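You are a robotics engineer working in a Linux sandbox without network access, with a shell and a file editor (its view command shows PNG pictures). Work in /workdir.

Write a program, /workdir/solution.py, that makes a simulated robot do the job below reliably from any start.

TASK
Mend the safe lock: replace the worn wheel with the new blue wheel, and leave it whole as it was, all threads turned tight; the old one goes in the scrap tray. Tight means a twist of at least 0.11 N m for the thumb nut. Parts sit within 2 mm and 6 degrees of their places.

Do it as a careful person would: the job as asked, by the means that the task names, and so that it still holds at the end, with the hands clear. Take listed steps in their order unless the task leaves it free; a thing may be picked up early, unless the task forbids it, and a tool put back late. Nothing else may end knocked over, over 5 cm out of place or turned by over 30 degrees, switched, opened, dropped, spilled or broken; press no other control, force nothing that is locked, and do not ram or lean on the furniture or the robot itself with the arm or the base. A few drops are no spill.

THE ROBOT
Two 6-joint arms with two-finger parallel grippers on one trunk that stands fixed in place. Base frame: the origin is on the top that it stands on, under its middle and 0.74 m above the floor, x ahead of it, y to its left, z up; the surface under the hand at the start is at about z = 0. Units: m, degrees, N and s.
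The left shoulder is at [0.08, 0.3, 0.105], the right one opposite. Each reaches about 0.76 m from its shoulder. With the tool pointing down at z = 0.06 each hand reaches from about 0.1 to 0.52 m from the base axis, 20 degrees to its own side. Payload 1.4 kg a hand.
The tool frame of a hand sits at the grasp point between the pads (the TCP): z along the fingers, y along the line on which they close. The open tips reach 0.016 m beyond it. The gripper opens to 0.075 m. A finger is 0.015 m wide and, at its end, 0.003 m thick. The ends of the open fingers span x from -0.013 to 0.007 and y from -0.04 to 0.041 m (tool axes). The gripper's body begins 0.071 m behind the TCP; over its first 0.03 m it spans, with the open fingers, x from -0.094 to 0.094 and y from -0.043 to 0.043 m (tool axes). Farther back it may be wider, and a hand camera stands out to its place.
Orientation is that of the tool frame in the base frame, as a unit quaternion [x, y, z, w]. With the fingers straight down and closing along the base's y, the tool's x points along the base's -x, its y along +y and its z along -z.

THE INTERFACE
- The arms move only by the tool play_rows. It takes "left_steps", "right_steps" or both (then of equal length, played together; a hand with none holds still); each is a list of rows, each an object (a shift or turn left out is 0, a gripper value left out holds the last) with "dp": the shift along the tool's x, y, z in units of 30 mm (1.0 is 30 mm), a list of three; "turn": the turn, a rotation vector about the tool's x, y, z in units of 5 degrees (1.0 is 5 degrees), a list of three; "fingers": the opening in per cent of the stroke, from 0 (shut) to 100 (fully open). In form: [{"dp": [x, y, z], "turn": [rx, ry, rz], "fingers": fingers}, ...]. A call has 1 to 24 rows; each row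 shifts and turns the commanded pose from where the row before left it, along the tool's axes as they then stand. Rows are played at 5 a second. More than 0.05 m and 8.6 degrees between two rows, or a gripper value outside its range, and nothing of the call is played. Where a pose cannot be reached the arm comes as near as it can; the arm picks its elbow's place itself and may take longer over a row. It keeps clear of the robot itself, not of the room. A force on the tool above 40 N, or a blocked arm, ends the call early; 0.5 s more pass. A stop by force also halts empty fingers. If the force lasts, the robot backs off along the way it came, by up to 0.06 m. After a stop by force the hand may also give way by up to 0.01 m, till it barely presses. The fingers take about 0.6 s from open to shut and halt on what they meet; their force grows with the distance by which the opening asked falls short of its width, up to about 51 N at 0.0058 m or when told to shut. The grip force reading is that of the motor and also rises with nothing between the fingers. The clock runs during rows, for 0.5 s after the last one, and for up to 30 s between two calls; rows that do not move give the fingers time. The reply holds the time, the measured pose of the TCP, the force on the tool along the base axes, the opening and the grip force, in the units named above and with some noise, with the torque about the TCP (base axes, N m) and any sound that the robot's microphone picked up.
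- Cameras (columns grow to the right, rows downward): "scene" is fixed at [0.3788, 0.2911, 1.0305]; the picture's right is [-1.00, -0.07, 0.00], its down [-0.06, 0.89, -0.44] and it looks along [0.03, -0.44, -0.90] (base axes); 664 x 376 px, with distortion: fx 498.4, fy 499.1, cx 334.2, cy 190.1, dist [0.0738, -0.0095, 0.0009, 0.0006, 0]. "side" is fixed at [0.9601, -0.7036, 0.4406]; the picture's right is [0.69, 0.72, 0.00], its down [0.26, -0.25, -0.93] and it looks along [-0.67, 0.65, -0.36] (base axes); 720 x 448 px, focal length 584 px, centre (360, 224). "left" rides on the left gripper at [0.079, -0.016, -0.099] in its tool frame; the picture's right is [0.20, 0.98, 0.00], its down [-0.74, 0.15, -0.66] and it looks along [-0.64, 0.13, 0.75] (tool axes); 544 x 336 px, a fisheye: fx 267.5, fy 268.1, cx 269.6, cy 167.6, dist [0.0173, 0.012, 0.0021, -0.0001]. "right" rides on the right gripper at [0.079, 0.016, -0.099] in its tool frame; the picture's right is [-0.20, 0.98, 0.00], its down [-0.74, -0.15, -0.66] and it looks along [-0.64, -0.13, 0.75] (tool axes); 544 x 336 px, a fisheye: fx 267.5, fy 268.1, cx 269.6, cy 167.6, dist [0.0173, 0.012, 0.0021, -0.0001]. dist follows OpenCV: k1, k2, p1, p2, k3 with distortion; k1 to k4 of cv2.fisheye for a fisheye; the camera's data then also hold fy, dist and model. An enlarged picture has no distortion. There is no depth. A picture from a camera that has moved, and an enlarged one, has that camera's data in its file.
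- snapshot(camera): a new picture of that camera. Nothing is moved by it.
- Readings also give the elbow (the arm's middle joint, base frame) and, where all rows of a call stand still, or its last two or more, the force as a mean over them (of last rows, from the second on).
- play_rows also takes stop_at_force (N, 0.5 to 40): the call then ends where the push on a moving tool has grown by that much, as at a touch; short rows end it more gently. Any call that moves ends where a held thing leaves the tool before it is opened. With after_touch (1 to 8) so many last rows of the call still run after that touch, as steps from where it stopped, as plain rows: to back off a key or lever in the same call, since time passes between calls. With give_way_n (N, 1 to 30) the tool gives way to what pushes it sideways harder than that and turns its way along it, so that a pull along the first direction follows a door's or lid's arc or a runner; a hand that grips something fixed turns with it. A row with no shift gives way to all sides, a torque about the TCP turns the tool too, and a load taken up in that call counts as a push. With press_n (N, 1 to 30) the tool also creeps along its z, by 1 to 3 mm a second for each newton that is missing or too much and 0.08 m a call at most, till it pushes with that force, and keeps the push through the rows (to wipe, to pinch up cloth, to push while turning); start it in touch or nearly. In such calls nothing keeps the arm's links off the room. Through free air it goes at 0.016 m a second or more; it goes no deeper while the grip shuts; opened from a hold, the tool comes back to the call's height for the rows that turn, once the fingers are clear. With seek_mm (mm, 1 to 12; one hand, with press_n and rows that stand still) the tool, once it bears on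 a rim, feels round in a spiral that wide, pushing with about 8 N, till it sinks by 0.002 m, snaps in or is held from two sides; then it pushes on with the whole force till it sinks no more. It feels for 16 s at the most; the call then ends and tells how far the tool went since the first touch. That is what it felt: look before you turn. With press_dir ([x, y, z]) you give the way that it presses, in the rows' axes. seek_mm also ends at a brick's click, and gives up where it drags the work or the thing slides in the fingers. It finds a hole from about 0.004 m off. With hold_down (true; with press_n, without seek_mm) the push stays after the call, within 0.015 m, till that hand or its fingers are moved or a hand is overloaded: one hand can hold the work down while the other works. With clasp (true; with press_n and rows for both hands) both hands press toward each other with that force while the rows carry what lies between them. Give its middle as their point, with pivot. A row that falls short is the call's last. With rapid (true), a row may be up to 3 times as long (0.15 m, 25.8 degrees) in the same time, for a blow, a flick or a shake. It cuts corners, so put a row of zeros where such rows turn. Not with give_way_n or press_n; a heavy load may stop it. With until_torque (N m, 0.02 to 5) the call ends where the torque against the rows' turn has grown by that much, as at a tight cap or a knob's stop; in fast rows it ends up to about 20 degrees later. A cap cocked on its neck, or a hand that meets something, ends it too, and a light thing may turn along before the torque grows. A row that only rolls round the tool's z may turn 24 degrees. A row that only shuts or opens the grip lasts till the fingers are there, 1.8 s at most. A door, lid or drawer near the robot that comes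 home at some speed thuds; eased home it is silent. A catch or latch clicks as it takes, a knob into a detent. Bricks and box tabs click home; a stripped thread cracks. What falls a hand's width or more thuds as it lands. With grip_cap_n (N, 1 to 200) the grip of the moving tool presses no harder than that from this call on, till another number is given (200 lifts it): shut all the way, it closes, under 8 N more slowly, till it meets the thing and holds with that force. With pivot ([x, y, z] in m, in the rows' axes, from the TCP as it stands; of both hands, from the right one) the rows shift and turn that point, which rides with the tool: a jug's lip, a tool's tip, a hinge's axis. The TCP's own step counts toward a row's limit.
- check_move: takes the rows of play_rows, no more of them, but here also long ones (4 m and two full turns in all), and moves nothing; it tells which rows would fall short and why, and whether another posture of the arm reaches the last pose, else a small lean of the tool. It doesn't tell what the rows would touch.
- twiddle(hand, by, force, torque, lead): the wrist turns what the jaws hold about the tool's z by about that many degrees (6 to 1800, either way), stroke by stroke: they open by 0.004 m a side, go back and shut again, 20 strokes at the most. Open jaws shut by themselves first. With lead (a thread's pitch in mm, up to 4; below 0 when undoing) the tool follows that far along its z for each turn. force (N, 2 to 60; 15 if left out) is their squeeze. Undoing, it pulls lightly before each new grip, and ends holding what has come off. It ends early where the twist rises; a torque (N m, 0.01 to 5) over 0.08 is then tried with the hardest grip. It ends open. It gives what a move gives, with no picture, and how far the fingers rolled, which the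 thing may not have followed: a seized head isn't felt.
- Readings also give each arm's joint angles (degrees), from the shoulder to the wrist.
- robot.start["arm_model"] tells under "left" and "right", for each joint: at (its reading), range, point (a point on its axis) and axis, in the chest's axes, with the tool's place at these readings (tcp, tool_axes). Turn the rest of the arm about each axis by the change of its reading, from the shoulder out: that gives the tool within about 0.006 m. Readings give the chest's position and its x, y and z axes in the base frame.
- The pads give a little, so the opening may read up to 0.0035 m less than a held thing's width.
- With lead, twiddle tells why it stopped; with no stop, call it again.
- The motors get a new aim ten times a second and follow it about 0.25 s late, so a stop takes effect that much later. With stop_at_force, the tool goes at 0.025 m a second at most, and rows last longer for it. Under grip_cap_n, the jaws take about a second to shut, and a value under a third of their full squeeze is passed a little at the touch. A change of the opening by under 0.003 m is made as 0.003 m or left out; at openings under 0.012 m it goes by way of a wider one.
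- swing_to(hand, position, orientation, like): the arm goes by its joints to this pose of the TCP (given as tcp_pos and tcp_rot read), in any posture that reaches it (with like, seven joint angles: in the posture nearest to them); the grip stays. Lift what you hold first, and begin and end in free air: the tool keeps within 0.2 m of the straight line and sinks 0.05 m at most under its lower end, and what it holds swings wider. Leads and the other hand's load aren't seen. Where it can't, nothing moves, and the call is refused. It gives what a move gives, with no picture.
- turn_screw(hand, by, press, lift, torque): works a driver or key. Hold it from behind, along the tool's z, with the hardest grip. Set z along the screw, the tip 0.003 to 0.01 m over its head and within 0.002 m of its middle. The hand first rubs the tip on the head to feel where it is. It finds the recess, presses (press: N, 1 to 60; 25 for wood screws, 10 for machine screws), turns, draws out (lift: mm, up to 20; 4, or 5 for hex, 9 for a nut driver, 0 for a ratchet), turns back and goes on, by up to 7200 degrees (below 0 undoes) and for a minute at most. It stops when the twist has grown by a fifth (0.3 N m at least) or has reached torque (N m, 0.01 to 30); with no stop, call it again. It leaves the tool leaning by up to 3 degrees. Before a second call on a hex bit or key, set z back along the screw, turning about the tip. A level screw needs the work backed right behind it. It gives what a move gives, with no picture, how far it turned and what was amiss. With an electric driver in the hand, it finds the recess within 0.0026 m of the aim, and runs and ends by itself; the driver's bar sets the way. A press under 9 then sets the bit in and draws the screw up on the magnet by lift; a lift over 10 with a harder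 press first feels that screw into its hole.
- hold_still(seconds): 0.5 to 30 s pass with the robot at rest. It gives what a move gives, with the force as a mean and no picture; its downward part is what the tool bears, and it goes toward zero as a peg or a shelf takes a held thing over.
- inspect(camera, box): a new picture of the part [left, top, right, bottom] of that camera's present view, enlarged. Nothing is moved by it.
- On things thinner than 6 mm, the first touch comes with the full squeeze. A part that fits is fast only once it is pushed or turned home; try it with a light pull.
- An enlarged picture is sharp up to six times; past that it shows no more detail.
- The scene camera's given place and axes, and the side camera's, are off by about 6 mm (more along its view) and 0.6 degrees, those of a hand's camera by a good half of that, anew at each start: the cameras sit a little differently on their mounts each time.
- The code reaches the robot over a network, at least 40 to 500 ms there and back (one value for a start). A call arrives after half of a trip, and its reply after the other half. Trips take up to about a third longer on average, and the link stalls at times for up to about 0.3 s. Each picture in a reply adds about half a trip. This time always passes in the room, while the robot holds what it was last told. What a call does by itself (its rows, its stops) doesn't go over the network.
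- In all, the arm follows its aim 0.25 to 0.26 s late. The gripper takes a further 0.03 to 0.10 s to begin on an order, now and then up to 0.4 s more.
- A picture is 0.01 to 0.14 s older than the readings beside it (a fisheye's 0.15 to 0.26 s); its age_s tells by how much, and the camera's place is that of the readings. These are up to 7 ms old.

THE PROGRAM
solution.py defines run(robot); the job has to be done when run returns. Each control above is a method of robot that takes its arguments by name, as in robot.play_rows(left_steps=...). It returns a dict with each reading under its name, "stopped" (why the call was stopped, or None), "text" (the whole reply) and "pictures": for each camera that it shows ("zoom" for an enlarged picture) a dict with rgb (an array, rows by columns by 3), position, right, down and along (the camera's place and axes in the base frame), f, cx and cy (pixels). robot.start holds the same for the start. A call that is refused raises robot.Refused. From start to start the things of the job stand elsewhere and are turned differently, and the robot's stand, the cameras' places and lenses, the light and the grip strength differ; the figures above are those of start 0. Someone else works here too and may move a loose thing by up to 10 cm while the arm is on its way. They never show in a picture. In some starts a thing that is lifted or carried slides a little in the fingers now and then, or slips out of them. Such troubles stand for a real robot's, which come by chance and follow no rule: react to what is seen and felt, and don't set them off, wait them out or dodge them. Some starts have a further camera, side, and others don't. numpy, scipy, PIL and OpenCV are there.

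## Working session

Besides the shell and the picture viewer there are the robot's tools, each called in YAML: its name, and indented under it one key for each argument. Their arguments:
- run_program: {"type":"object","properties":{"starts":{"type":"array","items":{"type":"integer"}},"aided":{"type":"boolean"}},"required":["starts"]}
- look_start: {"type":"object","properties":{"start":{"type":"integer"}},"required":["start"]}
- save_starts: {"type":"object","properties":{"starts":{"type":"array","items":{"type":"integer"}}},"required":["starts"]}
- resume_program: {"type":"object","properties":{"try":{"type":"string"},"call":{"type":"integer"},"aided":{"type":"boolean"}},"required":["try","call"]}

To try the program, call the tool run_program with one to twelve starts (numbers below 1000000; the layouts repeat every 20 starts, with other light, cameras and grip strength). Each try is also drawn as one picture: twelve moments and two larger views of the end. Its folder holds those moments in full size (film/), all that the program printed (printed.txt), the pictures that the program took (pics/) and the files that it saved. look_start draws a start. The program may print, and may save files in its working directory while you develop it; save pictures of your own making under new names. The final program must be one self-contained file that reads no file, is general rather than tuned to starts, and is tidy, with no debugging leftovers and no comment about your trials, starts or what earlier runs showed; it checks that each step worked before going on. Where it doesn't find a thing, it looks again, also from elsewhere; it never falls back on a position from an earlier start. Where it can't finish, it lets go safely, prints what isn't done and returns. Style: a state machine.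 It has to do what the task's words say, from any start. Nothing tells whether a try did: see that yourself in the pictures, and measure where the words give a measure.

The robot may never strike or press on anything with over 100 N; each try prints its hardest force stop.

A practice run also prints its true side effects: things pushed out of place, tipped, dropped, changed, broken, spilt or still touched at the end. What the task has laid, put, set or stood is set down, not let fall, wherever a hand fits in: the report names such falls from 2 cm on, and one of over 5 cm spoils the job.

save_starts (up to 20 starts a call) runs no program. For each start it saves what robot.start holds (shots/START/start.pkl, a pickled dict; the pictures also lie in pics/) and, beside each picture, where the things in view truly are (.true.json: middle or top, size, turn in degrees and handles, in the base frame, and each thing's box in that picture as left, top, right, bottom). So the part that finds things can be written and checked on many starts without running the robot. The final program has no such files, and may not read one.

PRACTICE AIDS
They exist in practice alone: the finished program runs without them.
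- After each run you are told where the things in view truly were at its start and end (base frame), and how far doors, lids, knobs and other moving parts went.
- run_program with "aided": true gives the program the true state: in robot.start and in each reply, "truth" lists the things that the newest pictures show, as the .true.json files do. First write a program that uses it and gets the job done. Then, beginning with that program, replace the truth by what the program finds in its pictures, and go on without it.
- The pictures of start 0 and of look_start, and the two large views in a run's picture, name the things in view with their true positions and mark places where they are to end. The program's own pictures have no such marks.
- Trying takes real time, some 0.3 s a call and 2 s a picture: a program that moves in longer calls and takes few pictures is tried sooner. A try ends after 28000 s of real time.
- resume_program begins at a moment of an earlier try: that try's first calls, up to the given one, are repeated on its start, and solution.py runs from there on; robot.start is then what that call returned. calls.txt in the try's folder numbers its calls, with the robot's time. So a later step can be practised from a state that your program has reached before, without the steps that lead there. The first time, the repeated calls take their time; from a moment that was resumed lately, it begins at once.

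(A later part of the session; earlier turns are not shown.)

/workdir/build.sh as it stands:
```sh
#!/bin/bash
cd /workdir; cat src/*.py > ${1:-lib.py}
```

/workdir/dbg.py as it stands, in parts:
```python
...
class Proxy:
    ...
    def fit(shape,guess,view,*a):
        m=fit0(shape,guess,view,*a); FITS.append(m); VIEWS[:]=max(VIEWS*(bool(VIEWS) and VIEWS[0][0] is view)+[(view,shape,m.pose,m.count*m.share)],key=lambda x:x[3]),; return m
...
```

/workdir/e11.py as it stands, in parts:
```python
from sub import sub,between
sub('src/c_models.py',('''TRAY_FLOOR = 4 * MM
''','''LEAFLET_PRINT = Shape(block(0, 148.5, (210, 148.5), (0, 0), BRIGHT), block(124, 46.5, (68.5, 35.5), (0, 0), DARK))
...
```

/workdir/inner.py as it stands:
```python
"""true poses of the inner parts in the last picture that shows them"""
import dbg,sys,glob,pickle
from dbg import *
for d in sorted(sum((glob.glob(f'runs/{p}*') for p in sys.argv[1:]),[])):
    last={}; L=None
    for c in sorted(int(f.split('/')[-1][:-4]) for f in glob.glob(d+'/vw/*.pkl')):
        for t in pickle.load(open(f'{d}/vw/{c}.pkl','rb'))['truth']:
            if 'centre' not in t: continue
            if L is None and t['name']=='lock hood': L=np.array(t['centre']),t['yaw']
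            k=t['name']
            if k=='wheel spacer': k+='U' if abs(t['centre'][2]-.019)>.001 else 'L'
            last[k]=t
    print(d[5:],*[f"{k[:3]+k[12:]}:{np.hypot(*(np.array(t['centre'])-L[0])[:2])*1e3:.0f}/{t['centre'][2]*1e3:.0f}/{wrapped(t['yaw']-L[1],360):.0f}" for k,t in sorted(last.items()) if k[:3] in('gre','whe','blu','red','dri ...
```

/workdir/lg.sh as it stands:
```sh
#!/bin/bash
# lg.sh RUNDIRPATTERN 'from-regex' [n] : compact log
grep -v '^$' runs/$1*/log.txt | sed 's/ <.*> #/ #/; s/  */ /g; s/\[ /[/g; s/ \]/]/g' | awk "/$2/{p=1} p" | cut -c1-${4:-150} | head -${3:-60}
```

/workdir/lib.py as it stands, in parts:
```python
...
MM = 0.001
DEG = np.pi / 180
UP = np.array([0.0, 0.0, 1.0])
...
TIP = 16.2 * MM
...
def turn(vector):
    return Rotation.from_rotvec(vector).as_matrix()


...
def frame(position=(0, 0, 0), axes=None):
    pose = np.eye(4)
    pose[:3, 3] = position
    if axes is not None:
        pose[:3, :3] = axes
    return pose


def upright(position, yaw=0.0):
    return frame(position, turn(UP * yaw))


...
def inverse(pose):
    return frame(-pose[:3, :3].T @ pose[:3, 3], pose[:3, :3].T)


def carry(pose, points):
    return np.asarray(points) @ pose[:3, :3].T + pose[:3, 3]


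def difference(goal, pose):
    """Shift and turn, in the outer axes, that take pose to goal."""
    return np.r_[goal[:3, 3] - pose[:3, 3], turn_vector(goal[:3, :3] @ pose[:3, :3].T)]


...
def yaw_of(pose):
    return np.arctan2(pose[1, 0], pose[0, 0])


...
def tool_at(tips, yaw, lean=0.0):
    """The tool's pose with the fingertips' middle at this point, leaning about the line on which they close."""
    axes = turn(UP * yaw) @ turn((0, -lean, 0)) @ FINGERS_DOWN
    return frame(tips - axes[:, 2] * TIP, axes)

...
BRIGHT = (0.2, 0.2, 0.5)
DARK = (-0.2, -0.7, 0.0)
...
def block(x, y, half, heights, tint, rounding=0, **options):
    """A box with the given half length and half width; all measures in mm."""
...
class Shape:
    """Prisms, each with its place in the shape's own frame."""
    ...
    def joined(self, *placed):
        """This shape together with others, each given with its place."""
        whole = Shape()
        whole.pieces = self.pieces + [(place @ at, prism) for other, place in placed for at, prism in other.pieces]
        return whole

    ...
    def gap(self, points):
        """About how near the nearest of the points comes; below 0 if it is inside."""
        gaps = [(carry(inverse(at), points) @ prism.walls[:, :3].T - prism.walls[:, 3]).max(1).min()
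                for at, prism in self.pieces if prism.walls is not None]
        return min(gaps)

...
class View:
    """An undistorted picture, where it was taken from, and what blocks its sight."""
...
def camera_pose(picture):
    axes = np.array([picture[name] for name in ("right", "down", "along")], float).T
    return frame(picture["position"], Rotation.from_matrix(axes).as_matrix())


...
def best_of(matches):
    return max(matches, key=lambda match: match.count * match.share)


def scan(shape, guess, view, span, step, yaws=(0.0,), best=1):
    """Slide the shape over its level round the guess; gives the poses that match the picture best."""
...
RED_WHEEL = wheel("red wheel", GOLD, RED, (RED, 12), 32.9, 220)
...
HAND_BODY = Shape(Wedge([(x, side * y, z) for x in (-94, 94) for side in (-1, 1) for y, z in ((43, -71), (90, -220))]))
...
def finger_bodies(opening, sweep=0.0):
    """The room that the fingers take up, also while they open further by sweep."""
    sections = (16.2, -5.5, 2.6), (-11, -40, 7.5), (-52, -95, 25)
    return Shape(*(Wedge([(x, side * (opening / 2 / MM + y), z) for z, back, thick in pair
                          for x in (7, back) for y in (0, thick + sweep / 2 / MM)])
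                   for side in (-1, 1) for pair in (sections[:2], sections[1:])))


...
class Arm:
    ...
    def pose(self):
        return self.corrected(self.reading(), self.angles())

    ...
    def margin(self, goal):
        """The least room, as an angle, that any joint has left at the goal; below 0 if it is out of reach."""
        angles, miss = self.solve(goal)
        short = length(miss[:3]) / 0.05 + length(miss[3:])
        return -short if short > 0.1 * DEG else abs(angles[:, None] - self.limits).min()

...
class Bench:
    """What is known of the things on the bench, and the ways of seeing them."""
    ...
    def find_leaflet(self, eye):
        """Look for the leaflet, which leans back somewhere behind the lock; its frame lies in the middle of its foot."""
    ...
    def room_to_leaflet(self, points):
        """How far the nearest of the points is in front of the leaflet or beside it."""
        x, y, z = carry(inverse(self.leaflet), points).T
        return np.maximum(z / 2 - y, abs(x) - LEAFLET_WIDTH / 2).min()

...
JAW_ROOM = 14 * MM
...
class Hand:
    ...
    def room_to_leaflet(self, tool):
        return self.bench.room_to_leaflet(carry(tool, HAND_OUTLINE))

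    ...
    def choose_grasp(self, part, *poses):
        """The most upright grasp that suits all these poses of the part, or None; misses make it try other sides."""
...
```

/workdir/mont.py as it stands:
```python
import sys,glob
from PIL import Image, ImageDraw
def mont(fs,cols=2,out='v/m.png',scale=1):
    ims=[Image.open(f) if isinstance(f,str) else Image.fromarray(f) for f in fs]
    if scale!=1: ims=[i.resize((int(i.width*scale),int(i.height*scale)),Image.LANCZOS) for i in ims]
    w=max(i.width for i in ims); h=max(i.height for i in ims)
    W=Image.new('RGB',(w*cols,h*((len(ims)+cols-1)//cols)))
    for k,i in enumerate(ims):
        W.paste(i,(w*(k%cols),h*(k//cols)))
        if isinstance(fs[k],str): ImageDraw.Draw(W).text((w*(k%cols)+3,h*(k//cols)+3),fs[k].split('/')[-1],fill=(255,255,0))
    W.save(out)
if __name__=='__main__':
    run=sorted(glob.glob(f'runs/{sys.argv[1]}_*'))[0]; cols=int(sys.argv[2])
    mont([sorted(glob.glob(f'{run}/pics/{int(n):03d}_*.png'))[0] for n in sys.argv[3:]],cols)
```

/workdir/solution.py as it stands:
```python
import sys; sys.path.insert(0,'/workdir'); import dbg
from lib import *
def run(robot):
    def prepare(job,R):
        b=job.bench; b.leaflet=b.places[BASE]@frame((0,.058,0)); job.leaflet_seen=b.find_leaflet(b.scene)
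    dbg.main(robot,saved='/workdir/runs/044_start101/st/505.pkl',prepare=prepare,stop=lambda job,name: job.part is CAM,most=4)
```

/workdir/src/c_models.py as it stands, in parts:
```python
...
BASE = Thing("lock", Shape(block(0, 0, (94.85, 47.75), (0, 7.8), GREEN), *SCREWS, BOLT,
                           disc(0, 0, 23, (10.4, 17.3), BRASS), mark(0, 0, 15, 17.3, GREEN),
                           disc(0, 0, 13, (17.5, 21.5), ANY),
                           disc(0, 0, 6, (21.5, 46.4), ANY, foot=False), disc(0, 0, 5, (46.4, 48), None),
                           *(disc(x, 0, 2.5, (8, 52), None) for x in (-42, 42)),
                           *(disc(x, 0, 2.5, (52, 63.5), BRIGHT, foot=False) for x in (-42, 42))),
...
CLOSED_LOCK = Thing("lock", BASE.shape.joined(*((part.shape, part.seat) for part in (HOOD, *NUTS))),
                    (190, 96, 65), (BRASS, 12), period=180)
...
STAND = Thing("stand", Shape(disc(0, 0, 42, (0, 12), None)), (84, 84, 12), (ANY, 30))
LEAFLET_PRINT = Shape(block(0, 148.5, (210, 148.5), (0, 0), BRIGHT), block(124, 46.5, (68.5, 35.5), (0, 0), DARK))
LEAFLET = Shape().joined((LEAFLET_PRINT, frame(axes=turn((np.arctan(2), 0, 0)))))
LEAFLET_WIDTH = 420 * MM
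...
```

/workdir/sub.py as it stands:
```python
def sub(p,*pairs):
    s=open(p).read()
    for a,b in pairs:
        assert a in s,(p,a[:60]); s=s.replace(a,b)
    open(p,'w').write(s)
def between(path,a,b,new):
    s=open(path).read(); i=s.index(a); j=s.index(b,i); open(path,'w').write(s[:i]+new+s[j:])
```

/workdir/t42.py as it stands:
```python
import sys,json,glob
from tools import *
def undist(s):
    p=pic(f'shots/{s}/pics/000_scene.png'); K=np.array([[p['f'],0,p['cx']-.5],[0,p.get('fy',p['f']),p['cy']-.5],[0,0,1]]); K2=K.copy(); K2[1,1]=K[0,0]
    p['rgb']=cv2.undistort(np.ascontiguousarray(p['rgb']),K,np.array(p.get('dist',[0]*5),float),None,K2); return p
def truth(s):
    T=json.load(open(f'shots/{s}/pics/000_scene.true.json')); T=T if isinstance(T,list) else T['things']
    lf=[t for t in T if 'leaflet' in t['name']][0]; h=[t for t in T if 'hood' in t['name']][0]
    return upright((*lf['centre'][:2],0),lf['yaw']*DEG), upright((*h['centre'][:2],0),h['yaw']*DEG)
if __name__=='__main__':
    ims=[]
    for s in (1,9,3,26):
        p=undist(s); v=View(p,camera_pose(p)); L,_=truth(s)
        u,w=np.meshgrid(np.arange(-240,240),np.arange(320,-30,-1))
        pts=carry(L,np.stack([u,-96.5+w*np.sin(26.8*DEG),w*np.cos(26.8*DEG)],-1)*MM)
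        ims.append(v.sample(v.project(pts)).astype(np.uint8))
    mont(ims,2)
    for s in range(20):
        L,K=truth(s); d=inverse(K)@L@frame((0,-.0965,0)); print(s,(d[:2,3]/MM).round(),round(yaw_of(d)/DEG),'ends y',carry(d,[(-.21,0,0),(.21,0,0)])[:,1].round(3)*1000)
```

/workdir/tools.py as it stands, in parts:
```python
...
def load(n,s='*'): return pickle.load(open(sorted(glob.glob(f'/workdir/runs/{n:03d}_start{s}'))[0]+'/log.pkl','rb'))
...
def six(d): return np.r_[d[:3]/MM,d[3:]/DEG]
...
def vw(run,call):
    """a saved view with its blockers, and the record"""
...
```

```bash
cd /workdir; cat > t48.py <<'E'
from t42 import *
D=[]
for s in (0,1,3,6,9,10,12,13,15,16,19,20,23,26,29,30,35,36,46,55,56,66,76):
    p=undist(s); L,K=truth(s); D.append((View(p,camera_pose(p)),L@frame((0,-.0965,0))))
for th,l,w in (63.2,297,210),(63.2,305,210),(61,305,210),(65,305,210),(63.2,312,210),(63.2,305,214),(63.2,310,215),(66,297,210),(66,297,214):
    S=Shape().joined((Shape(block(0,l/2,(w,l/2),(0,0),BRIGHT)),frame(axes=turn((th*DEG,0,0)))))
    ms=[best_of(fit(S,L@frame((x*MM,b*MM,0)),v,(15,15,6,.4,.4,2),10*MM) for b in(-12,0,12) for x in(-8,8)) for v,L in D]
    print(th,l,w,np.mean([m.share for m in ms]).round(3),np.min([m.share for m in ms]).round(2),np.mean([six(difference(inverse(L)@m.pose,np.eye(4))) for m,(v,L) in zip(ms,D)],0))
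E
python3 t48.py
```

```text
63.2 297 210 0.827 0.66 [-0.  -4.5  1.  -1.4 -0.2 -0.2]
63.2 305 210 0.907 0.64 [-0.3 -3.1 -1.  -1.6 -0.1 -0.1]
61 305 210 0.973 0.83 [-0.4 -3.2 -0.4 -0.4 -0.1 -0. ]
65 305 210 0.784 0.53 [-0.3 -0.6  1.6 -1.1 -0.1 -0.2]
63.2 312 210 0.937 0.68 [-0.4 -1.1 -6.1 -0.8 -0.1 -0. ]
63.2 305 214 0.889 0.6 [ -1.9  -1.3 -10.2  -2.1  -0.3  -0.1]
63.2 310 215 0.882 0.57 [ -2.    0.8 -14.8  -1.4  -0.2  -0.1]
66 297 210 0.68 0.46 [-0.2 -0.4 -7.8 -0.2 -0.2 -0.1]
66 297 214 0.66 0.42 [-1.   5.5 -9.4 -0.2 -0.1 -0.1]
```

```bash
cd /workdir; python3 - <<'E'
from sub import sub
sub('src/c_models.py',('block(0, 148.5, (210, 148.5), (0, 0), BRIGHT), block(124, 46.5, (68.5, 35.5), (0, 0), DARK)','block(0, 152.5, (210, 152.5), (0, 0), BRIGHT), block(124, 47, (68.5, 35.5), (0, 0), DARK)'),('turn((np.arctan(2), 0, 0))','turn((60 * DEG, 0, 0))'))
E
./build.sh; cat > t43.py <<'E'
from t42 import *
out=[]
for s in sorted(int(d.split('/')[1]) for d in glob.glob('shots/*')):
    p=undist(s); v=View(p,camera_pose(p)); L,K=truth(s); L=L@frame((0,-.0965,0))
    lock=fit(CLOSED_LOCK.shape,scan(CLOSED_LOCK.shape,K,v,.025,.002)[0],v,(10,10,10,1,1,3)).pose; sight=lock[:3,3]-v.pose[:3,3]; lock=upright(lock[:3,3]-sight*lock[2,3]/sight[2],yaw_of(lock))
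    b=Bench.__new__(Bench); b.places={BASE:lock}; b.view=lambda *a:v; b.leaflet=lock
    ok=b.find_leaflet(None); e=six(difference(inverse(lock)@b.leaflet,inverse(K)@L))
    out.append(f'{s}:{int(ok)} {fit(LEAFLET,b.leaflet,v,(1,1,1,.1,.1,.1)).share:.2f} {e[0]:.0f},{e[1]:.0f},{e[5]:.1f}')
print(*out,sep=' | ')
import dbg
v,d=vw('045',507); b.places=d['places']; b.view=lambda *a:v; print(b.find_leaflet(None),inverse(d['places'][BASE])@b.leaflet@(0,0,0,1000))
E
python3 t43.py
```

```text
0:1 0.96 -0,-1,-0.2 | 1:1 1.00 -1,3,-0.8 | 2:1 0.83 5,6,0.4 | 3:1 0.87 2,4,-0.0 | 4:1 0.88 -0,2,0.3 | 5:1 0.82 -2,2,-0.5 | 6:1 0.97 0,-0,0.3 | 7:1 0.80 1,3,0.3 | 8:1 0.78 1,-1,-0.1 | 9:1 1.00 -0,1,-0.2 | 10:1 1.00 -1,2,-0.5 | 11:1 0.85 -0,4,-0.7 | 12:1 0.91 -3,1,-0.4 | 13:1 0.87 -1,2,-0.4 | 14:1 0.82 1,3,-0.3 | 15:1 0.91 -1,-3,0.4 | 16:1 0.99 -1,-1,0.7 | 17:1 1.00 0,1,-0.5 | 18:1 0.91 0,3,0.0 | 19:1 1.00 -1,3,0.2 | 20:1 0.98 0,-2,-0.2 | 21:1 0.88 -2,2,-0.4 | 22:1 0.81 1,5,0.4 | 23:1 0.94 -0,3,0.2 | 24:1 0.76 -1,2,0.4 | 26:1 0.97 3,2,-0.2 | 27:1 0.93 -1,2,0.4 | 28:1 0.79 1,2,-0.2 | 29:1 1.00 -1,0,-0.3 | 30:1 1.00 -0,1,-0.6 | 35:1 1.00 -1,-0,0.6 | 36:1 1.00 -0,-1,0.2 | 40:1 1.00 0,2,-0.1 | 46:1 0.99 1,-0,-0.1 | 55:1 1.00 -1,-3,0.7 | 56:1 0.99 1,-3,0.2 | 60:1 1.00 -0,-0,-0.1 | 66:1 1.00 -0,-1,-0.1 | 75:1 0.97 -1,-2,0.4 | 76:1 0.97 3,-3,0.2
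True [ 137.   160.6   -3.3 1000. ]
```

resume_program:
  try: "044_start101"
  call: 505
  aided: true

```text
start 101: the program ran to its end; ended at 937 s after 51 calls; force stops 0; side effects: none; picture: runs/046_start101/film.png
truly, at the start (base frame, m): blue wheel middle [0.25, 0.3, 0.016], turned -90.0 degrees; lock hood middle [0.3, 0.08, 0.03], turned -90.0 degrees; thumb nut middle [0.3, 0.122, 0.058], turned -90.0 degrees; thumb nut middle [0.3, 0.038, 0.058], turned -90.0 degrees; scrap top [0.27, -0.22, 0.004], turned -90.0 degrees; scrap tray middle [0.27, -0.22, 0.015], turned -90.0 degrees; leaflet middle [0.554, -0.043, 0.133], turned -80.0 degrees; relocker box middle [0.66, -0.42, 0.035], turned -90.0 degrees; dial ring box middle [0.66, 0.56, 0.055], turned -89.0 degrees
truly, at the end (base frame, m): green wheel middle [0.3, 0.08, 0.014], turned -90.0 degrees; blue wheel middle [0.3, 0.08, 0.025], turned -90.0 degrees; wheel spacer middle [0.3, 0.081, 0.031], turned -90.0 degrees; red wheel middle [0.3, 0.08, 0.037], turned -90.0 degrees; drive cam middle [0.298, 0.214, 0.004], turned -90.0 degrees; lock hood middle [0.17, -0.006, 0.022], turned -90.0 degrees; thumb nut middle [0.215, 0.14, 0.007], turned -2.0 degrees; thumb nut middle [0.189, 0.087, 0.007], turned -3.0 degrees; worn wheel middle [0.261, -0.202, 0.008], turned -68.0 degrees; scrap top [0.27, -0.22, 0.004], turned -90.0 degrees; leaflet middle [0.554, -0.043, 0.133], turned -80.0 degrees; scrap tray middle [0.27, -0.22, 0.015], turned -90.0 degrees; relocker box middle [0.66, -0.42, 0.035], turned -90.0 degrees
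TROUBLE: the red wheel lay elsewhere than expected (call 510)
END t 934.5 calls 555
```

```bash
cd /workdir; ./lg.sh 046_start101 '.' 50 170
```

```text
 leaflet True 0.80/498x16 [137. 160.6] 9.5
[find_part red wheel] t=856 call=507 cpu=2
 see red wheel Arm True 0.97/165 n2.5 [376.5 -96.8 2.] y-88.0 t0 d [-0.5 0.7 1.] #510
TROUBLE: the red wheel lay elsewhere than expected (call 510)
[recover red wheel] t=859 call=510 cpu=5
[approach red wheel] t=866 call=513 cpu=5
 see red wheel Arm True 0.97/168 n0.5 [377.8 -97.1 2.8] y-87.5 t0 d [1.3 -0.3 0.8] #517
[pick red wheel] t=871 call=517 cpu=7
 see red wheel Arm True 0.98/171 n0.0 [377.3 -96.7 2.1] y-87.5 t0 d [-0.5 0.4 -0.6] #522
 grip 44.9 tips [376.7 -96.9 5.9] h -88 tilt 20 F [-0.5, 0.3, 0.7]
 held 0.96/149 n0.0 [1.1 0. -0.8 0.2 -0.5 -0.] #533
[insert red wheel] t=900 call=533 cpu=9
 lock 0.85/334 [-0.2 0.4 -0.6 0.3 -0.1 -0.1] held-seat [-1.5 0.7 23.8 0.5 0. 0.1] #538
 held 0.91/141 n0.0 [0.1 -0.1 -0.1 0.1 0.1 -0.] #539
 lower drift [0.2 -0.9 0.] [5.9 7.] short -5.7 at [293. 79.3 42.3] F [-0.2, -0.7, 0.1]
 lower [9.4 4.] short -1.4 at [293. 79.2 31.5] F [0.5, -0.6, 5.0]
[check_seat red wheel] t=932 call=552 cpu=9
 lock 0.81/458 [0.1 0.6 1. -0.3 0.1 -0.] #554
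 see red wheel Arm True 0.79/111 n0.0 [292.9 78.7 33.] y-90.0 t0 d [-0.3 0.4 0.1] #555
red wheel: fitted
[approach drive cam] t=934 call=555 cpu=10
END t 934.5 calls 555
<green [300. 80. 14.] y-90.0 t0> <blue w [300. 80. 25.] y-90.0 t0> <wheel [300. 81. 31.] y-90.0 t0> <red wh [300. 80. 37.] y-90.0 t0> <drive [298. 214. 4.] y-90.0 t0> <lo
```

```bash
cd /workdir; cat build.sh; python3 - <<'E'
s=open('src/a_geometry.py').read()
if not s.startswith('"""'):
    s='''"""Mends the safe lock: the worn wheel goes in the scrap tray and the blue wheel takes its place.

One arm unscrews the two thumb nuts, lays them, the hood and the upper parts of the wheel pack on the bench,
swaps the wheel, puts everything back in reverse order and tightens the nuts. Things are found by fitting their
outlines to the cameras' pictures; the lock, which is screwed down, also serves to correct the arm's readings.
Job, near the end of the file, is the state machine.
"""
'''+s
    open('src/a_geometry.py','w').write(s)
E
./build.sh; ./build.sh solution.py; wc solution.py; python3 -m pyflakes solution.py 2>&1 | head; awk 'length>125{print FILENAME":"FNR": "length}' solution.py; python3 - <<'E'
import re,collections
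s=open('/workdir/solution.py').read()
names=re.findall(r'^\s*def (\w+)|^([A-Z_]+) =|^class (\w+)',s,re.M)
for n in names:
    n=''.join(n)
    if len(re.findall(r'\b'+n+r'\b',s))<2: print('unused',n)
E
```

```text
#!/bin/bash
cd /workdir; cat src/*.py > ${1:-lib.py}
 1776 10646 86912 solution.py
python3.13: No module named pyflakes
solution.py:936: 127
```

run_program:
  starts: [200,202,206,215,216,205,214,211,208,217]

```text
start 200: the program ran to its end; ended at 1517 s after 973 calls; force stops 0; side effects: none; picture: runs/047_start200/film.png
truly, at the start (base frame, m): blue wheel middle [0.15, -0.1, 0.016], turned 0.0 degrees; lock hood middle [0.37, -0.05, 0.03], turned 0.0 degrees; thumb nut middle [0.328, -0.05, 0.058], turned 0.0 degrees; thumb nut middle [0.412, -0.05, 0.058], turned 0.0 degrees; scrap top [0.67, -0.08, 0.004], turned 0.0 degrees; leaflet middle [0.374, 0.134, 0.133], turned -8.0 degrees; scrap tray middle [0.67, -0.08, 0.015], turned 0.0 degrees
truly, at the end (base frame, m): blue wheel middle [0.37, -0.05, 0.025], turned 0.0 degrees; lock hood middle [0.37, -0.05, 0.03], turned 0.0 degrees; thumb nut middle [0.328, -0.05, 0.058], turned 47.0 degrees; thumb nut middle [0.412, -0.05, 0.058], turned 44.0 degrees; worn wheel middle [0.66, -0.089, 0.008], turned 22.0 degrees; scrap top [0.67, -0.08, 0.004], turned 0.0 degrees; leaflet middle [0.374, 0.134, 0.133], turned -8.0 degrees
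outer thumb nut: laid aside
bolt-side thumb nut: laid aside
hood: laid aside
drive cam: laid aside
red wheel: laid aside
spacer: laid aside
worn wheel: put in the scrap tray
blue wheel: fitted
spacer: fitted
red wheel: fitted
drive cam: fitted
hood: fitted
Trouble: the arm ended 5 mm from its aim: stopped in row 1 (right hand): the held thing left the tool; the commanded pose is now the measured one.
outer thumb nut: turned with 0.22 N m in the mean, 0.35 N m at the most
outer thumb nut: fitted
bolt-side thumb nut: turned with 0.20 N m in the mean, 0.29 N m at the most
bolt-side thumb nut: fitted
outer thumb nut: turned with 0.14 N m in the mean, 0.30 N m at the most
outer thumb nut: tightened again with both nuts on
bolt-side thumb nut: turned with 0.17 N m in the mean, 0.34 N m at the most
bolt-side thumb nut: tightened again with both nuts on
The lock is mended.

start 202: the program ran to its end; ended at 1878 s after 1007 calls; force stops 0; side effects: none; picture: runs/047_start202/film.png
truly, at the start (base frame, m): blue wheel middle [0.25, 0.301, 0.016], turned -95.0 degrees; lock hood middle [0.3, 0.08, 0.03], turned -90.0 degrees; thumb nut middle [0.3, 0.122, 0.058], turned -90.0 degrees; thumb nut middle [0.3, 0.038, 0.058], turned -90.0 degrees; scrap top [0.27, -0.22, 0.004], turned -90.0 degrees; scrap tray middle [0.27, -0.22, 0.015], turned -90.0 degrees; leaflet middle [0.515, 0.112, 0.133], turned -70.0 degrees; relocker box middle [0.66, -0.42, 0.035], turned -90.0 degrees; dial ring box middle [0.66, 0.56, 0.055], turned -89.0 degrees
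truly, at the end (base frame, m): blue wheel middle [0.3, 0.08, 0.025], turned -91.0 degrees; lock hood middle [0.3, 0.081, 0.03], turned -90.0 degrees; thumb nut middle [0.3, 0.122, 0.058], turned -22.0 degrees; thumb nut middle [0.3, 0.038, 0.058], turned -35.0 degrees; worn wheel middle [0.265, -0.204, 0.008], turned -69.0 degrees; scrap top [0.27, -0.22, 0.004], turned -90.0 degrees; scrap tray middle [0.27, -0.22, 0.015], turned -90.0 degrees; relocker box middle [0.66, -0.42, 0.035], turned -90.0 degrees; leaflet middle [0.515, 0.112, 0.133], turned -70.0 degrees
outer thumb nut: laid aside
bolt-side thumb nut: laid aside
hood: laid aside
drive cam: laid aside
red wheel: laid aside
spacer: laid aside
worn wheel: put in the scrap tray
blue wheel: fitted
spacer: fitted
red wheel: fitted
drive cam: fitted
hood: fitted
outer thumb nut: turned with 0.16 N m in the mean, 0.27 N m at the most
outer thumb nut: fitted
bolt-side thumb nut: turned with 0.18 N m in the mean, 0.39 N m at the most
bolt-side thumb nut: fitted
outer thumb nut: turned with 0.18 N m in the mean, 0.32 N m at the most
outer thumb nut: tightened again with both nuts on
bolt-side thumb nut: turned with 0.18 N m in the mean, 0.35 N m at the most
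bolt-side thumb nut: tightened again with both nuts on
The lock is mended.

start 206: the program ran to its end; ended at 1637 s after 1049 calls; force stops 0; side effects: none; picture: runs/047_start206/film.png
truly, at the start (base frame, m): blue wheel middle [0.1, -0.05, 0.016], turned 0.0 degrees; lock hood middle [0.32, 0.0, 0.03], turned 0.0 degrees; thumb nut middle [0.278, 0.0, 0.058], turned 0.0 degrees; thumb nut middle [0.362, 0.0, 0.058], turned 0.0 degrees; scrap top [0.62, -0.03, 0.004], turned 0.0 degrees; leaflet middle [0.433, 0.202, 0.133], turned 14.0 degrees; scrap tray middle [0.62, -0.03, 0.015], turned 0.0 degrees
truly, at the end (base frame, m): blue wheel middle [0.32, 0.0, 0.025], turned 0.0 degrees; lock hood middle [0.32, -0.001, 0.03], turned 0.0 degrees; thumb nut middle [0.278, 0.0, 0.058], turned 86.0 degrees; thumb nut middle [0.362, 0.0, 0.058], turned 51.0 degrees; worn wheel middle [0.614, -0.027, 0.008], turned 30.0 degrees; scrap top [0.62, -0.03, 0.004], turned 0.0 degrees; leaflet middle [0.433, 0.202, 0.133], turned 14.0 degrees
outer thumb nut: laid aside
bolt-side thumb nut: laid aside
hood: laid aside
drive cam: laid aside
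red wheel: laid aside
spacer: laid aside
Trouble: the worn wheel is not seen in the tray.
Trouble: the fingers cannot get at the worn wheel.
worn wheel: put in the scrap tray
blue wheel: fitted
spacer: fitted
red wheel: fitted
drive cam: fitted
hood: fitted
outer thumb nut: turned with 0.22 N m in the mean, 0.32 N m at the most
outer thumb nut: fitted
Trouble: the hand camera does not make out the lock.
Trouble: the arm ended 10 mm from its aim: stopped in row 9 (right hand): the held thing left the tool; the commanded pose is now the measured one.
bolt-side thumb nut: turned with 0.22 N m in the mean, 0.36 N m at the most
bolt-side thumb nut: fitted
outer thumb nut: turned with 0.22 N m in the mean, 0.32 N m at the most
outer thumb nut: tightened again with both nuts on
bolt-side thumb nut: turned with 0.22 N m in the mean, 0.40 N m at the most
bolt-side thumb nut: tightened again with both nuts on
The lock is mended.

start 215: the program ran to its end; ended at 1733 s after 1076 calls; force stops 0; side effects: none; picture: runs/047_start215/film.png
truly, at the start (base frame, m): blue wheel middle [0.53, 0.389, 0.016], turned -135.0 degrees; lock hood middle [0.41, 0.198, 0.03], turned -135.0 degrees; thumb nut middle [0.44, 0.228, 0.058], turned -135.0 degrees; thumb nut middle [0.38, 0.168, 0.058], turned -135.0 degrees; scrap top [0.177, 0.007, 0.004], turned -135.0 degrees; relocker box middle [0.311, -0.41, 0.035], turned -135.0 degrees; leaflet middle [0.626, 0.041, 0.133], turned -155.0 degrees; scrap tray middle [0.177, 0.007, 0.015], turned -135.0 degrees
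truly, at the end (base frame, m): blue wheel middle [0.41, 0.198, 0.025], turned -136.0 degrees; lock hood middle [0.41, 0.199, 0.03], turned -135.0 degrees; thumb nut middle [0.44, 0.228, 0.058], turned -82.0 degrees; thumb nut middle [0.38, 0.168, 0.058], turned -86.0 degrees; worn wheel middle [0.17, 0.028, 0.008], turned 114.0 degrees; scrap top [0.177, 0.007, 0.004], turned -135.0 degrees; relocker box middle [0.311, -0.41, 0.035], turned -135.0 degrees; scrap tray middle [0.177, 0.007, 0.015], turned -135.0 degrees; leaflet middle [0.626, 0.041, 0.133], turned -155.0 degrees
outer thumb nut: laid aside
bolt-side thumb nut: laid aside
hood: laid aside
drive cam: laid aside
red wheel: laid aside
spacer: laid aside
worn wheel: put in the scrap tray
blue wheel: fitted
Trouble: the spacer does not go on.
spacer: fitted
red wheel: fitted
drive cam: fitted
hood: fitted
outer thumb nut: turned with 0.16 N m in the mean, 0.27 N m at the most
outer thumb nut: fitted
Trouble: the arm ended 21 mm from its aim: stopped in row 8 (left hand): the held thing left the tool; the commanded pose is now the measured one.
bolt-side thumb nut: turned with 0.12 N m in the mean, 0.26 N m at the most
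bolt-side thumb nut: fitted
outer thumb nut: turned with 0.15 N m in the mean, 0.30 N m at the most
outer thumb nut: tightened again with both nuts on
bolt-side thumb nut: turned with 0.17 N m in the mean, 0.33 N m at the most
bolt-side thumb nut: tightened again with both nuts on
The lock is mended.

start 216: the program ran to its end; ended at 1440 s after 959 calls; force stops 0; side effects: none; picture: runs/047_start216/film.png
truly, at the start (base frame, m): blue wheel middle [0.53, 0.389, 0.016], turned -135.0 degrees; lock hood middle [0.41, 0.198, 0.03], turned -135.0 degrees; thumb nut middle [0.44, 0.228, 0.058], turned -135.0 degrees; thumb nut middle [0.38, 0.168, 0.058], turned -135.0 degrees; scrap top [0.177, 0.007, 0.004], turned -135.0 degrees; relocker box middle [0.311, -0.41, 0.035], turned -135.0 degrees; leaflet middle [0.593, 0.109, 0.133], turned -143.0 degrees; scrap tray middle [0.177, 0.007, 0.015], turned -135.0 degrees
truly, at the end (base frame, m): blue wheel middle [0.41, 0.198, 0.025], turned -135.0 degrees; lock hood middle [0.41, 0.198, 0.03], turned -135.0 degrees; thumb nut middle [0.44, 0.228, 0.058], turned -93.0 degrees; thumb nut middle [0.38, 0.168, 0.058], turned -94.0 degrees; worn wheel middle [0.17, 0.03, 0.008], turned 110.0 degrees; scrap top [0.177, 0.007, 0.004], turned -135.0 degrees; relocker box middle [0.311, -0.41, 0.035], turned -135.0 degrees; scrap tray middle [0.177, 0.007, 0.015], turned -135.0 degrees; leaflet middle [0.593, 0.109, 0.133], turned -143.0 degrees
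outer thumb nut: laid aside
bolt-side thumb nut: laid aside
hood: laid aside
drive cam: laid aside
red wheel: laid aside
spacer: laid aside
worn wheel: put in the scrap tray
Trouble: the arm ended 14 mm from its aim: it could not follow.
blue wheel: fitted
spacer: fitted
red wheel: fitted
drive cam: fitted
hood: fitted
Trouble: the arm ended 17 mm from its aim: stopped in row 10 (left hand): the held thing left the tool; the commanded pose is now the measured one.
outer thumb nut: turned with 0.19 N m in the mean, 0.30 N m at the most
outer thumb nut: fitted
bolt-side thumb nut: turned with 0.19 N m in the mean, 0.34 N m at the most
bolt-side thumb nut: fitted
outer thumb nut: turned with 0.22 N m in the mean, 0.33 N m at the most
outer thumb nut: tightened again with both nuts on
bolt-side thumb nut: turned with 0.23 N m in the mean, 0.40 N m at the most
bolt-side thumb nut: tightened again with both nuts on
The lock is mended.

start 205: the program ran to its end; ended at 665 s after 436 calls; force stops 0; side effects: none; picture: runs/047_start205/film.png
truly, at the start (base frame, m): blue wheel middle [0.25, 0.3, 0.016], turned -90.0 degrees; lock hood middle [0.3, 0.08, 0.03], turned -90.0 degrees; thumb nut middle [0.3, 0.122, 0.058], turned -90.0 degrees; thumb nut middle [0.3, 0.038, 0.058], turned -90.0 degrees; scrap top [0.27, -0.22, 0.004], turned -90.0 degrees; leaflet middle [0.497, 0.198, 0.133], turned -84.0 degrees; scrap tray middle [0.27, -0.22, 0.015], turned -90.0 degrees; relocker box middle [0.66, -0.42, 0.035], turned -90.0 degrees; dial ring box middle [0.66, 0.56, 0.055], turned -89.0 degrees
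truly, at the end (base frame, m): green wheel middle [0.3, 0.08, 0.014], turned -90.0 degrees; blue wheel middle [0.25, 0.3, 0.016], turned -90.0 degrees; wheel spacer middle [0.3, 0.08, 0.031], turned -90.0 degrees; red wheel middle [0.374, 0.133, 0.004], turned -115.0 degrees; drive cam middle [0.299, 0.214, 0.004], turned -90.0 degrees; lock hood middle [0.17, -0.002, 0.022], turned -90.0 degrees; thumb nut middle [0.215, 0.143, 0.007], turned -20.0 degrees; thumb nut middle [0.191, 0.089, 0.007], turned -7.0 degrees; worn wheel middle [0.3, 0.08, 0.025], turned -90.0 degrees; scrap top [0.27, -0.22, 0.004], turned -90.0 degrees; leaflet middle [0.497, 0.198, 0.133], turned -84.0 degrees; scrap tray middle [0.27, -0.22, 0.015], turned -90.0 degrees; relocker box middle [0.66, -0.42, 0.035], turned -90.0 degrees
outer thumb nut: laid aside
bolt-side thumb nut: laid aside
hood: laid aside
drive cam: laid aside
Trouble: the arm ended 67 mm from its aim: stopped in row 4 (left hand): the held thing left the tool; the commanded pose is now the measured one.
Trouble: the red wheel lay elsewhere than expected.
Trouble: the fingers cannot get at the red wheel.
Trouble: the red wheel lay elsewhere than expected.
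Trouble: the fingers cannot get at the red wheel.
Trouble: the red wheel lay elsewhere than expected.
Trouble: the fingers cannot get at the red wheel.
Trouble: the red wheel lay elsewhere than expected.
Trouble: the fingers cannot get at the red wheel.
Trouble: the red wheel lay elsewhere than expected.
Trouble: the fingers cannot get at the red wheel.
Trouble: the red wheel lay elsewhere than expected.
Trouble: the fingers cannot get at the red wheel.
Trouble: the red wheel lay elsewhere than expected.
Trouble: the fingers cannot get at the red wheel.
Trouble: the red wheel lay elsewhere than expected.
Trouble: the fingers cannot get at the red wheel.
Not done: the red wheel is not laid aside.
Not done: the spacer is not laid aside.
Not done: the worn wheel is not put in the scrap tray.
Not done: the blue wheel is not fitted.
Not done: the spacer is not fitted.
Not done: the red wheel is not fitted.
Not done: the drive cam is not fitted.
Not done: the hood is not fitted.
Not done: the outer thumb nut is not fitted.
Not done: the bolt-side thumb nut is not fitted.
Not done: the outer thumb nut is not tightened again with both nuts on.
Not done: the bolt-side thumb nut is not tightened again with both nuts on.

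start 214: the program ran to its end; ended at 1704 s after 950 calls; force stops 0; side effects: none; picture: runs/047_start214/film.png
truly, at the start (base frame, m): blue wheel middle [0.25, 0.3, 0.016], turned -90.0 degrees; lock hood middle [0.3, 0.08, 0.03], turned -90.0 degrees; thumb nut middle [0.3, 0.122, 0.058], turned -90.0 degrees; thumb nut middle [0.3, 0.038, 0.058], turned -90.0 degrees; scrap top [0.27, -0.22, 0.004], turned -90.0 degrees; scrap tray middle [0.27, -0.22, 0.015], turned -90.0 degrees; leaflet middle [0.504, 0.192, 0.133], turned -76.0 degrees; relocker box middle [0.66, -0.42, 0.035], turned -90.0 degrees; dial ring box middle [0.66, 0.56, 0.055], turned -89.0 degrees
truly, at the end (base frame, m): blue wheel middle [0.3, 0.08, 0.025], turned -90.0 degrees; lock hood middle [0.3, 0.08, 0.03], turned -90.0 degrees; thumb nut middle [0.3, 0.122, 0.058], turned -41.0 degrees; thumb nut middle [0.3, 0.038, 0.058], turned -41.0 degrees; worn wheel middle [0.267, -0.201, 0.008], turned -70.0 degrees; scrap top [0.27, -0.22, 0.004], turned -90.0 degrees; scrap tray middle [0.27, -0.22, 0.015], turned -90.0 degrees; leaflet middle [0.504, 0.192, 0.133], turned -76.0 degrees; relocker box middle [0.66, -0.42, 0.035], turned -90.0 degrees
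outer thumb nut: laid aside
bolt-side thumb nut: laid aside
hood: laid aside
drive cam: laid aside
red wheel: laid aside
spacer: laid aside
worn wheel: put in the scrap tray
blue wheel: fitted
spacer: fitted
red wheel: fitted
drive cam: fitted
Trouble: the hood sticks on its way down.
Trouble: the hood sticks on its way down.
hood: fitted
outer thumb nut: turned with 0.21 N m in the mean, 0.40 N m at the most
outer thumb nut: fitted
bolt-side thumb nut: turned with 0.23 N m in the mean, 0.31 N m at the most
bolt-side thumb nut: fitted
outer thumb nut: turned with 0.21 N m in the mean, 0.35 N m at the most
outer thumb nut: tightened again with both nuts on
bolt-side thumb nut: turned with 0.21 N m in the mean, 0.39 N m at the most
bolt-side thumb nut: tightened again with both nuts on
The lock is mended.

start 211: the program ran to its end; ended at 1276 s after 900 calls; force stops 0; side effects: none; picture: runs/047_start211/film.png
truly, at the start (base frame, m): blue wheel middle [0.25, 0.3, 0.016], turned -90.0 degrees; lock hood middle [0.3, 0.08, 0.03], turned -90.0 degrees; thumb nut middle [0.3, 0.122, 0.058], turned -90.0 degrees; thumb nut middle [0.3, 0.038, 0.058], turned -90.0 degrees; scrap top [0.27, -0.22, 0.004], turned -90.0 degrees; scrap tray middle [0.27, -0.22, 0.015], turned -90.0 degrees; leaflet middle [0.537, 0.128, 0.133], turned -72.0 degrees; relocker box middle [0.66, -0.42, 0.035], turned -90.0 degrees; dial ring box middle [0.66, 0.56, 0.055], turned -89.0 degrees
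truly, at the end (base frame, m): blue wheel middle [0.3, 0.08, 0.025], turned -90.0 degrees; lock hood middle [0.301, 0.08, 0.03], turned -90.0 degrees; thumb nut middle [0.3, 0.122, 0.058], turned -38.0 degrees; thumb nut middle [0.3, 0.038, 0.058], turned -36.0 degrees; worn wheel middle [0.266, -0.201, 0.008], turned -69.0 degrees; scrap top [0.27, -0.22, 0.004], turned -90.0 degrees; scrap tray middle [0.27, -0.22, 0.015], turned -90.0 degrees; relocker box middle [0.66, -0.42, 0.035], turned -90.0 degrees; leaflet middle [0.537, 0.128, 0.133], turned -72.0 degrees
outer thumb nut: laid aside
bolt-side thumb nut: laid aside
hood: laid aside
drive cam: laid aside
red wheel: laid aside
spacer: laid aside
worn wheel: put in the scrap tray
blue wheel: fitted
spacer: fitted
red wheel: fitted
drive cam: fitted
hood: fitted
outer thumb nut: turned with 0.17 N m in the mean, 0.29 N m at the most
outer thumb nut: fitted
bolt-side thumb nut: turned with 0.15 N m in the mean, 0.25 N m at the most
bolt-side thumb nut: fitted
outer thumb nut: turned with 0.18 N m in the mean, 0.30 N m at the most
outer thumb nut: tightened again with both nuts on
bolt-side thumb nut: turned with 0.17 N m in the mean, 0.32 N m at the most
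bolt-side thumb nut: tightened again with both nuts on
The lock is mended.

start 208: the program ran to its end; ended at 1406 s after 944 calls; force stops 0; side effects: none; picture: runs/047_start208/film.png
truly, at the start (base frame, m): blue wheel middle [0.25, 0.3, 0.016], turned -90.0 degrees; lock hood middle [0.3, 0.08, 0.03], turned -90.0 degrees; thumb nut middle [0.3, 0.122, 0.058], turned -90.0 degrees; thumb nut middle [0.3, 0.038, 0.058], turned -90.0 degrees; scrap top [0.27, -0.22, 0.004], turned -90.0 degrees; leaflet middle [0.532, 0.163, 0.133], turned -99.0 degrees; scrap tray middle [0.27, -0.22, 0.015], turned -90.0 degrees; relocker box middle [0.66, -0.42, 0.035], turned -90.0 degrees; dial ring box middle [0.66, 0.56, 0.055], turned -89.0 degrees
truly, at the end (base frame, m): blue wheel middle [0.3, 0.08, 0.025], turned -90.0 degrees; lock hood middle [0.3, 0.081, 0.03], turned -90.0 degrees; thumb nut middle [0.3, 0.122, 0.058], turned 2.0 degrees; thumb nut middle [0.3, 0.038, 0.058], turned -2.0 degrees; worn wheel middle [0.266, -0.205, 0.008], turned -68.0 degrees; scrap top [0.27, -0.22, 0.004], turned -90.0 degrees; scrap tray middle [0.27, -0.22, 0.015], turned -90.0 degrees; leaflet middle [0.532, 0.163, 0.133], turned -99.0 degrees; relocker box middle [0.66, -0.42, 0.035], turned -90.0 degrees
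outer thumb nut: laid aside
bolt-side thumb nut: laid aside
hood: laid aside
drive cam: laid aside
red wheel: laid aside
spacer: laid aside
worn wheel: put in the scrap tray
blue wheel: fitted
Trouble: the spacer lay elsewhere than expected.
spacer: fitted
red wheel: fitted
drive cam: fitted
Trouble: the hood sticks on its way down.
hood: fitted
outer thumb nut: turned with 0.19 N m in the mean, 0.38 N m at the most
outer thumb nut: fitted
bolt-side thumb nut: turned with 0.18 N m in the mean, 0.26 N m at the most
bolt-side thumb nut: fitted
outer thumb nut: turned with 0.17 N m in the mean, 0.27 N m at the most
outer thumb nut: tightened again with both nuts on
bolt-side thumb nut: turned with 0.18 N m in the mean, 0.33 N m at the most
bolt-side thumb nut: tightened again with both nuts on
The lock is mended.

start 217: the program ran to its end; ended at 1591 s after 965 calls; force stops 0; side effects: none; picture: runs/047_start217/film.png
truly, at the start (base frame, m): blue wheel middle [0.25, 0.3, 0.016], turned -90.0 degrees; lock hood middle [0.3, 0.08, 0.03], turned -90.0 degrees; thumb nut middle [0.3, 0.122, 0.058], turned -90.0 degrees; thumb nut middle [0.3, 0.038, 0.058], turned -90.0 degrees; scrap top [0.27, -0.22, 0.004], turned -90.0 degrees; scrap tray middle [0.27, -0.22, 0.015], turned -90.0 degrees; relocker box middle [0.66, -0.42, 0.035], turned -90.0 degrees; leaflet middle [0.632, -0.017, 0.133], turned -85.0 degrees; dial ring box middle [0.66, 0.56, 0.055], turned -89.0 degrees
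truly, at the end (base frame, m): blue wheel middle [0.3, 0.08, 0.025], turned -90.0 degrees; lock hood middle [0.301, 0.08, 0.03], turned -90.0 degrees; thumb nut middle [0.3, 0.122, 0.058], turned -40.0 degrees; thumb nut middle [0.3, 0.038, 0.058], turned -35.0 degrees; worn wheel middle [0.261, -0.199, 0.008], turned -69.0 degrees; scrap top [0.27, -0.22, 0.004], turned -90.0 degrees; scrap tray middle [0.27, -0.22, 0.015], turned -90.0 degrees; relocker box middle [0.66, -0.42, 0.035], turned -90.0 degrees; leaflet middle [0.632, -0.017, 0.133], turned -85.0 degrees
outer thumb nut: laid aside
bolt-side thumb nut: laid aside
hood: laid aside
drive cam: laid aside
red wheel: laid aside
spacer: laid aside
worn wheel: put in the scrap tray
blue wheel: fitted
spacer: fitted
red wheel: fitted
drive cam: fitted
hood: fitted
outer thumb nut: turned with 0.14 N m in the mean, 0.25 N m at the most
outer thumb nut: fitted
bolt-side thumb nut: turned with 0.15 N m in the mean, 0.30 N m at the most
bolt-side thumb nut: fitted
outer thumb nut: turned with 0.12 N m in the mean, 0.20 N m at the most
outer thumb nut: tightened again with both nuts on
bolt-side thumb nut: turned with 0.17 N m in the mean, 0.32 N m at the most
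bolt-side thumb nut: tightened again with both nuts on
The lock is mended.
```

```bash
cd /workdir; cp solution.py old/solution_047.py; cp -r src old/src_047; python3 inner.py 047 2>&1 | tail -10; cat > t50.py <<'E'
import dbg,pickle
from lib import *
np.set_printoptions(suppress=True,precision=0,linewidth=150)
job,name,_=pickle.load(open('runs/044_start101/st/347.pkl','rb')); a,b,h=job.arm,job.bench,job.hand
a.robot=None; a.fouls_robot=lambda g:False
b.held=None; L=b.places[BASE]; b.leaflet=L@upright((-.108,.103,0),6*DEG)
pose=b.places[RED_WHEEL]=L@upright((-.053,.074,0),-25*DEG)
rims={t.name:carry(p,t.shape.rims()) for t,p in b.places.items() if t is not RED_WHEEL}
for lean in (0,12,20,30,40):
  for deg in range(-60,61,15):
    tool=tool_at(pose[:3,3]+UP*(1.5+6*np.sin(lean*DEG))*MM,deg*DEG,lean*DEG)
    gaps=[min((S.gap(carry(inverse(tool),r[r[:,2]>carry(tool,(0,0,TIP))[2]+.0005])) if r[:,2].max()>.01 else 1,n) for n,r in rims.items()) for S in(finger_bodies(.046,JAW_ROOM),HAND_BODY)]
    print(lean,deg,'leaf',round(h.room_to_leaflet(tool)/MM),[(round(g/MM),n[:5]) for g,n in gaps],'margin',round(a.margin(tool)/DEG),end=' | ' if deg%45 else '\n')
print(h.choose_grasp(RED_WHEEL,pose))
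E
python3 t50.py
```

```text
047_start200
047_start202
047_start205
047_start206
047_start208
047_start211
047_start214
047_start215
047_start216
047_start217
0 -60 leaf -12 [(-4, 'lock'), (31, 'lock')] margin 23 | 0 -45 leaf -28 [(-1, 'lock'), (25, 'lock')] margin 23
0 -30 leaf -38 [(3, 'lock'), (25, 'lock')] margin 23 | 0 -15 leaf -40 [(9, 'lock'), (25, 'lock')] margin 23 | 0 0 leaf -35 [(19, 'lock'), (25, 'lock')] margin 23
0 15 leaf -36 [(9, 'lock'), (25, 'lock')] margin 24 | 0 30 leaf -40 [(3, 'lock'), (25, 'lock')] margin 25 | 0 45 leaf -37 [(-2, 'lock'), (25, 'lock')] margin 26
0 60 leaf -26 [(-4, 'lock'), (25, 'lock')] margin 27 | 12 -60 leaf 1 [(-5, 'lock'), (30, 'lock')] margin 38 | 12 -45 leaf -8 [(-2, 'lock'), (20, 'lock')] margin 39
12 -30 leaf -14 [(2, 'lock'), (15, 'lock')] margin 40 | 12 -15 leaf -14 [(8, 'lock'), (13, 'lock')] margin 39 | 12 0 leaf -8 [(18, 'lock'), (12, 'lock')] margin 38
12 15 leaf -10 [(8, 'lock'), (12, 'lock')] margin 36 | 12 30 leaf -15 [(2, 'lock'), (4, 'lock')] margin 34 | 12 45 leaf -14 [(-2, 'lock'), (8, 'lock')] margin 31
12 60 leaf -6 [(-4, 'lock'), (8, 'lock')] margin 27 | 20 -60 leaf 2 [(-5, 'lock'), (29, 'lock')] margin 47 | 20 -45 leaf 6 [(-2, 'lock'), (19, 'lock')] margin 50
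20 -30 leaf 2 [(2, 'lock'), (10, 'lock')] margin 51 | 20 -15 leaf 3 [(7, 'lock'), (7, 'lock')] margin 50 | 20 0 leaf 11 [(16, 'lock'), (5, 'lock')] margin 48
20 15 leaf 9 [(7, 'lock'), (5, 'lock')] margin 44 | 20 30 leaf 3 [(1, 'lock'), (-2, 'lock')] margin 39 | 20 45 leaf 2 [(-2, 'lock'), (-5, 'lock')] margin 33
20 60 leaf 6 [(-4, 'lock'), (-5, 'lock')] margin 23 | 30 -60 leaf 2 [(-5, 'lock'), (30, 'lock')] margin 54 | 30 -45 leaf 7 [(-3, 'lock'), (18, 'lock')] margin 51
30 -30 leaf 15 [(1, 'lock'), (6, 'lock')] margin 50 | 30 -15 leaf 23 [(6, 'lock'), (1, 'lock')] margin 51 | 30 0 leaf 33 [(14, 'lock'), (-2, 'lock')] margin 53
30 15 leaf 31 [(6, 'lock'), (-2, 'lock')] margin 54 | 30 30 leaf 22 [(1, 'lock'), (-6, 'lock')] margin 45 | 30 45 leaf 13 [(-2, 'lock'), (-22, 'lock')] margin 35
30 60 leaf 6 [(-5, 'lock'), (-22, 'lock')] margin 17 | 40 -60 leaf 3 [(-4, 'lock'), (27, 'stand')] margin 44 | 40 -45 leaf 8 [(-3, 'lock'), (14, 'lock')] margin 40
40 -30 leaf 15 [(0, 'lock'), (4, 'lock')] margin 38 | 40 -15 leaf 24 [(4, 'lock'), (-3, 'lock')] margin 39 | 40 0 leaf 33 [(12, 'lock'), (-7, 'lock')] margin 43
40 15 leaf 32 [(5, 'lock'), (-7, 'lock')] margin 49 | 40 30 leaf 22 [(0, 'lock'), (-9, 'lock')] margin 49 | 40 45 leaf 14 [(-3, 'lock'), (-36, 'lock')] margin 30
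40 60 leaf 7 [(-5, 'lock'), (-36, 'lock')] margin 10 | [[ 0. -1. -0.  0.]
 [-1. -0.  0. -0.]
 [-0.  0. -1.  0.]
 [ 0.  0.  0.  1.]]
```

```bash
cd /workdir; ls runs/047_start205/pics | tail -12 | tr '\n' ' '; rm -f v/m.png; python3 - <<'E'
import glob
from mont import mont
f=sorted(glob.glob('runs/047_start205/pics/*.png'))
mont([f[-1],f[-2],'runs/047_start205/film/'+sorted(__import__('os').listdir('runs/047_start205/film'))[-1]],3)
E
```

```text
456_zoom.json 456_zoom.png 457_zoom.json 457_zoom.png 465_zoom.json 465_zoom.png 466_zoom.json 466_zoom.png 475_zoom.json 475_zoom.png 476_zoom.json 476_zoom.png 
```

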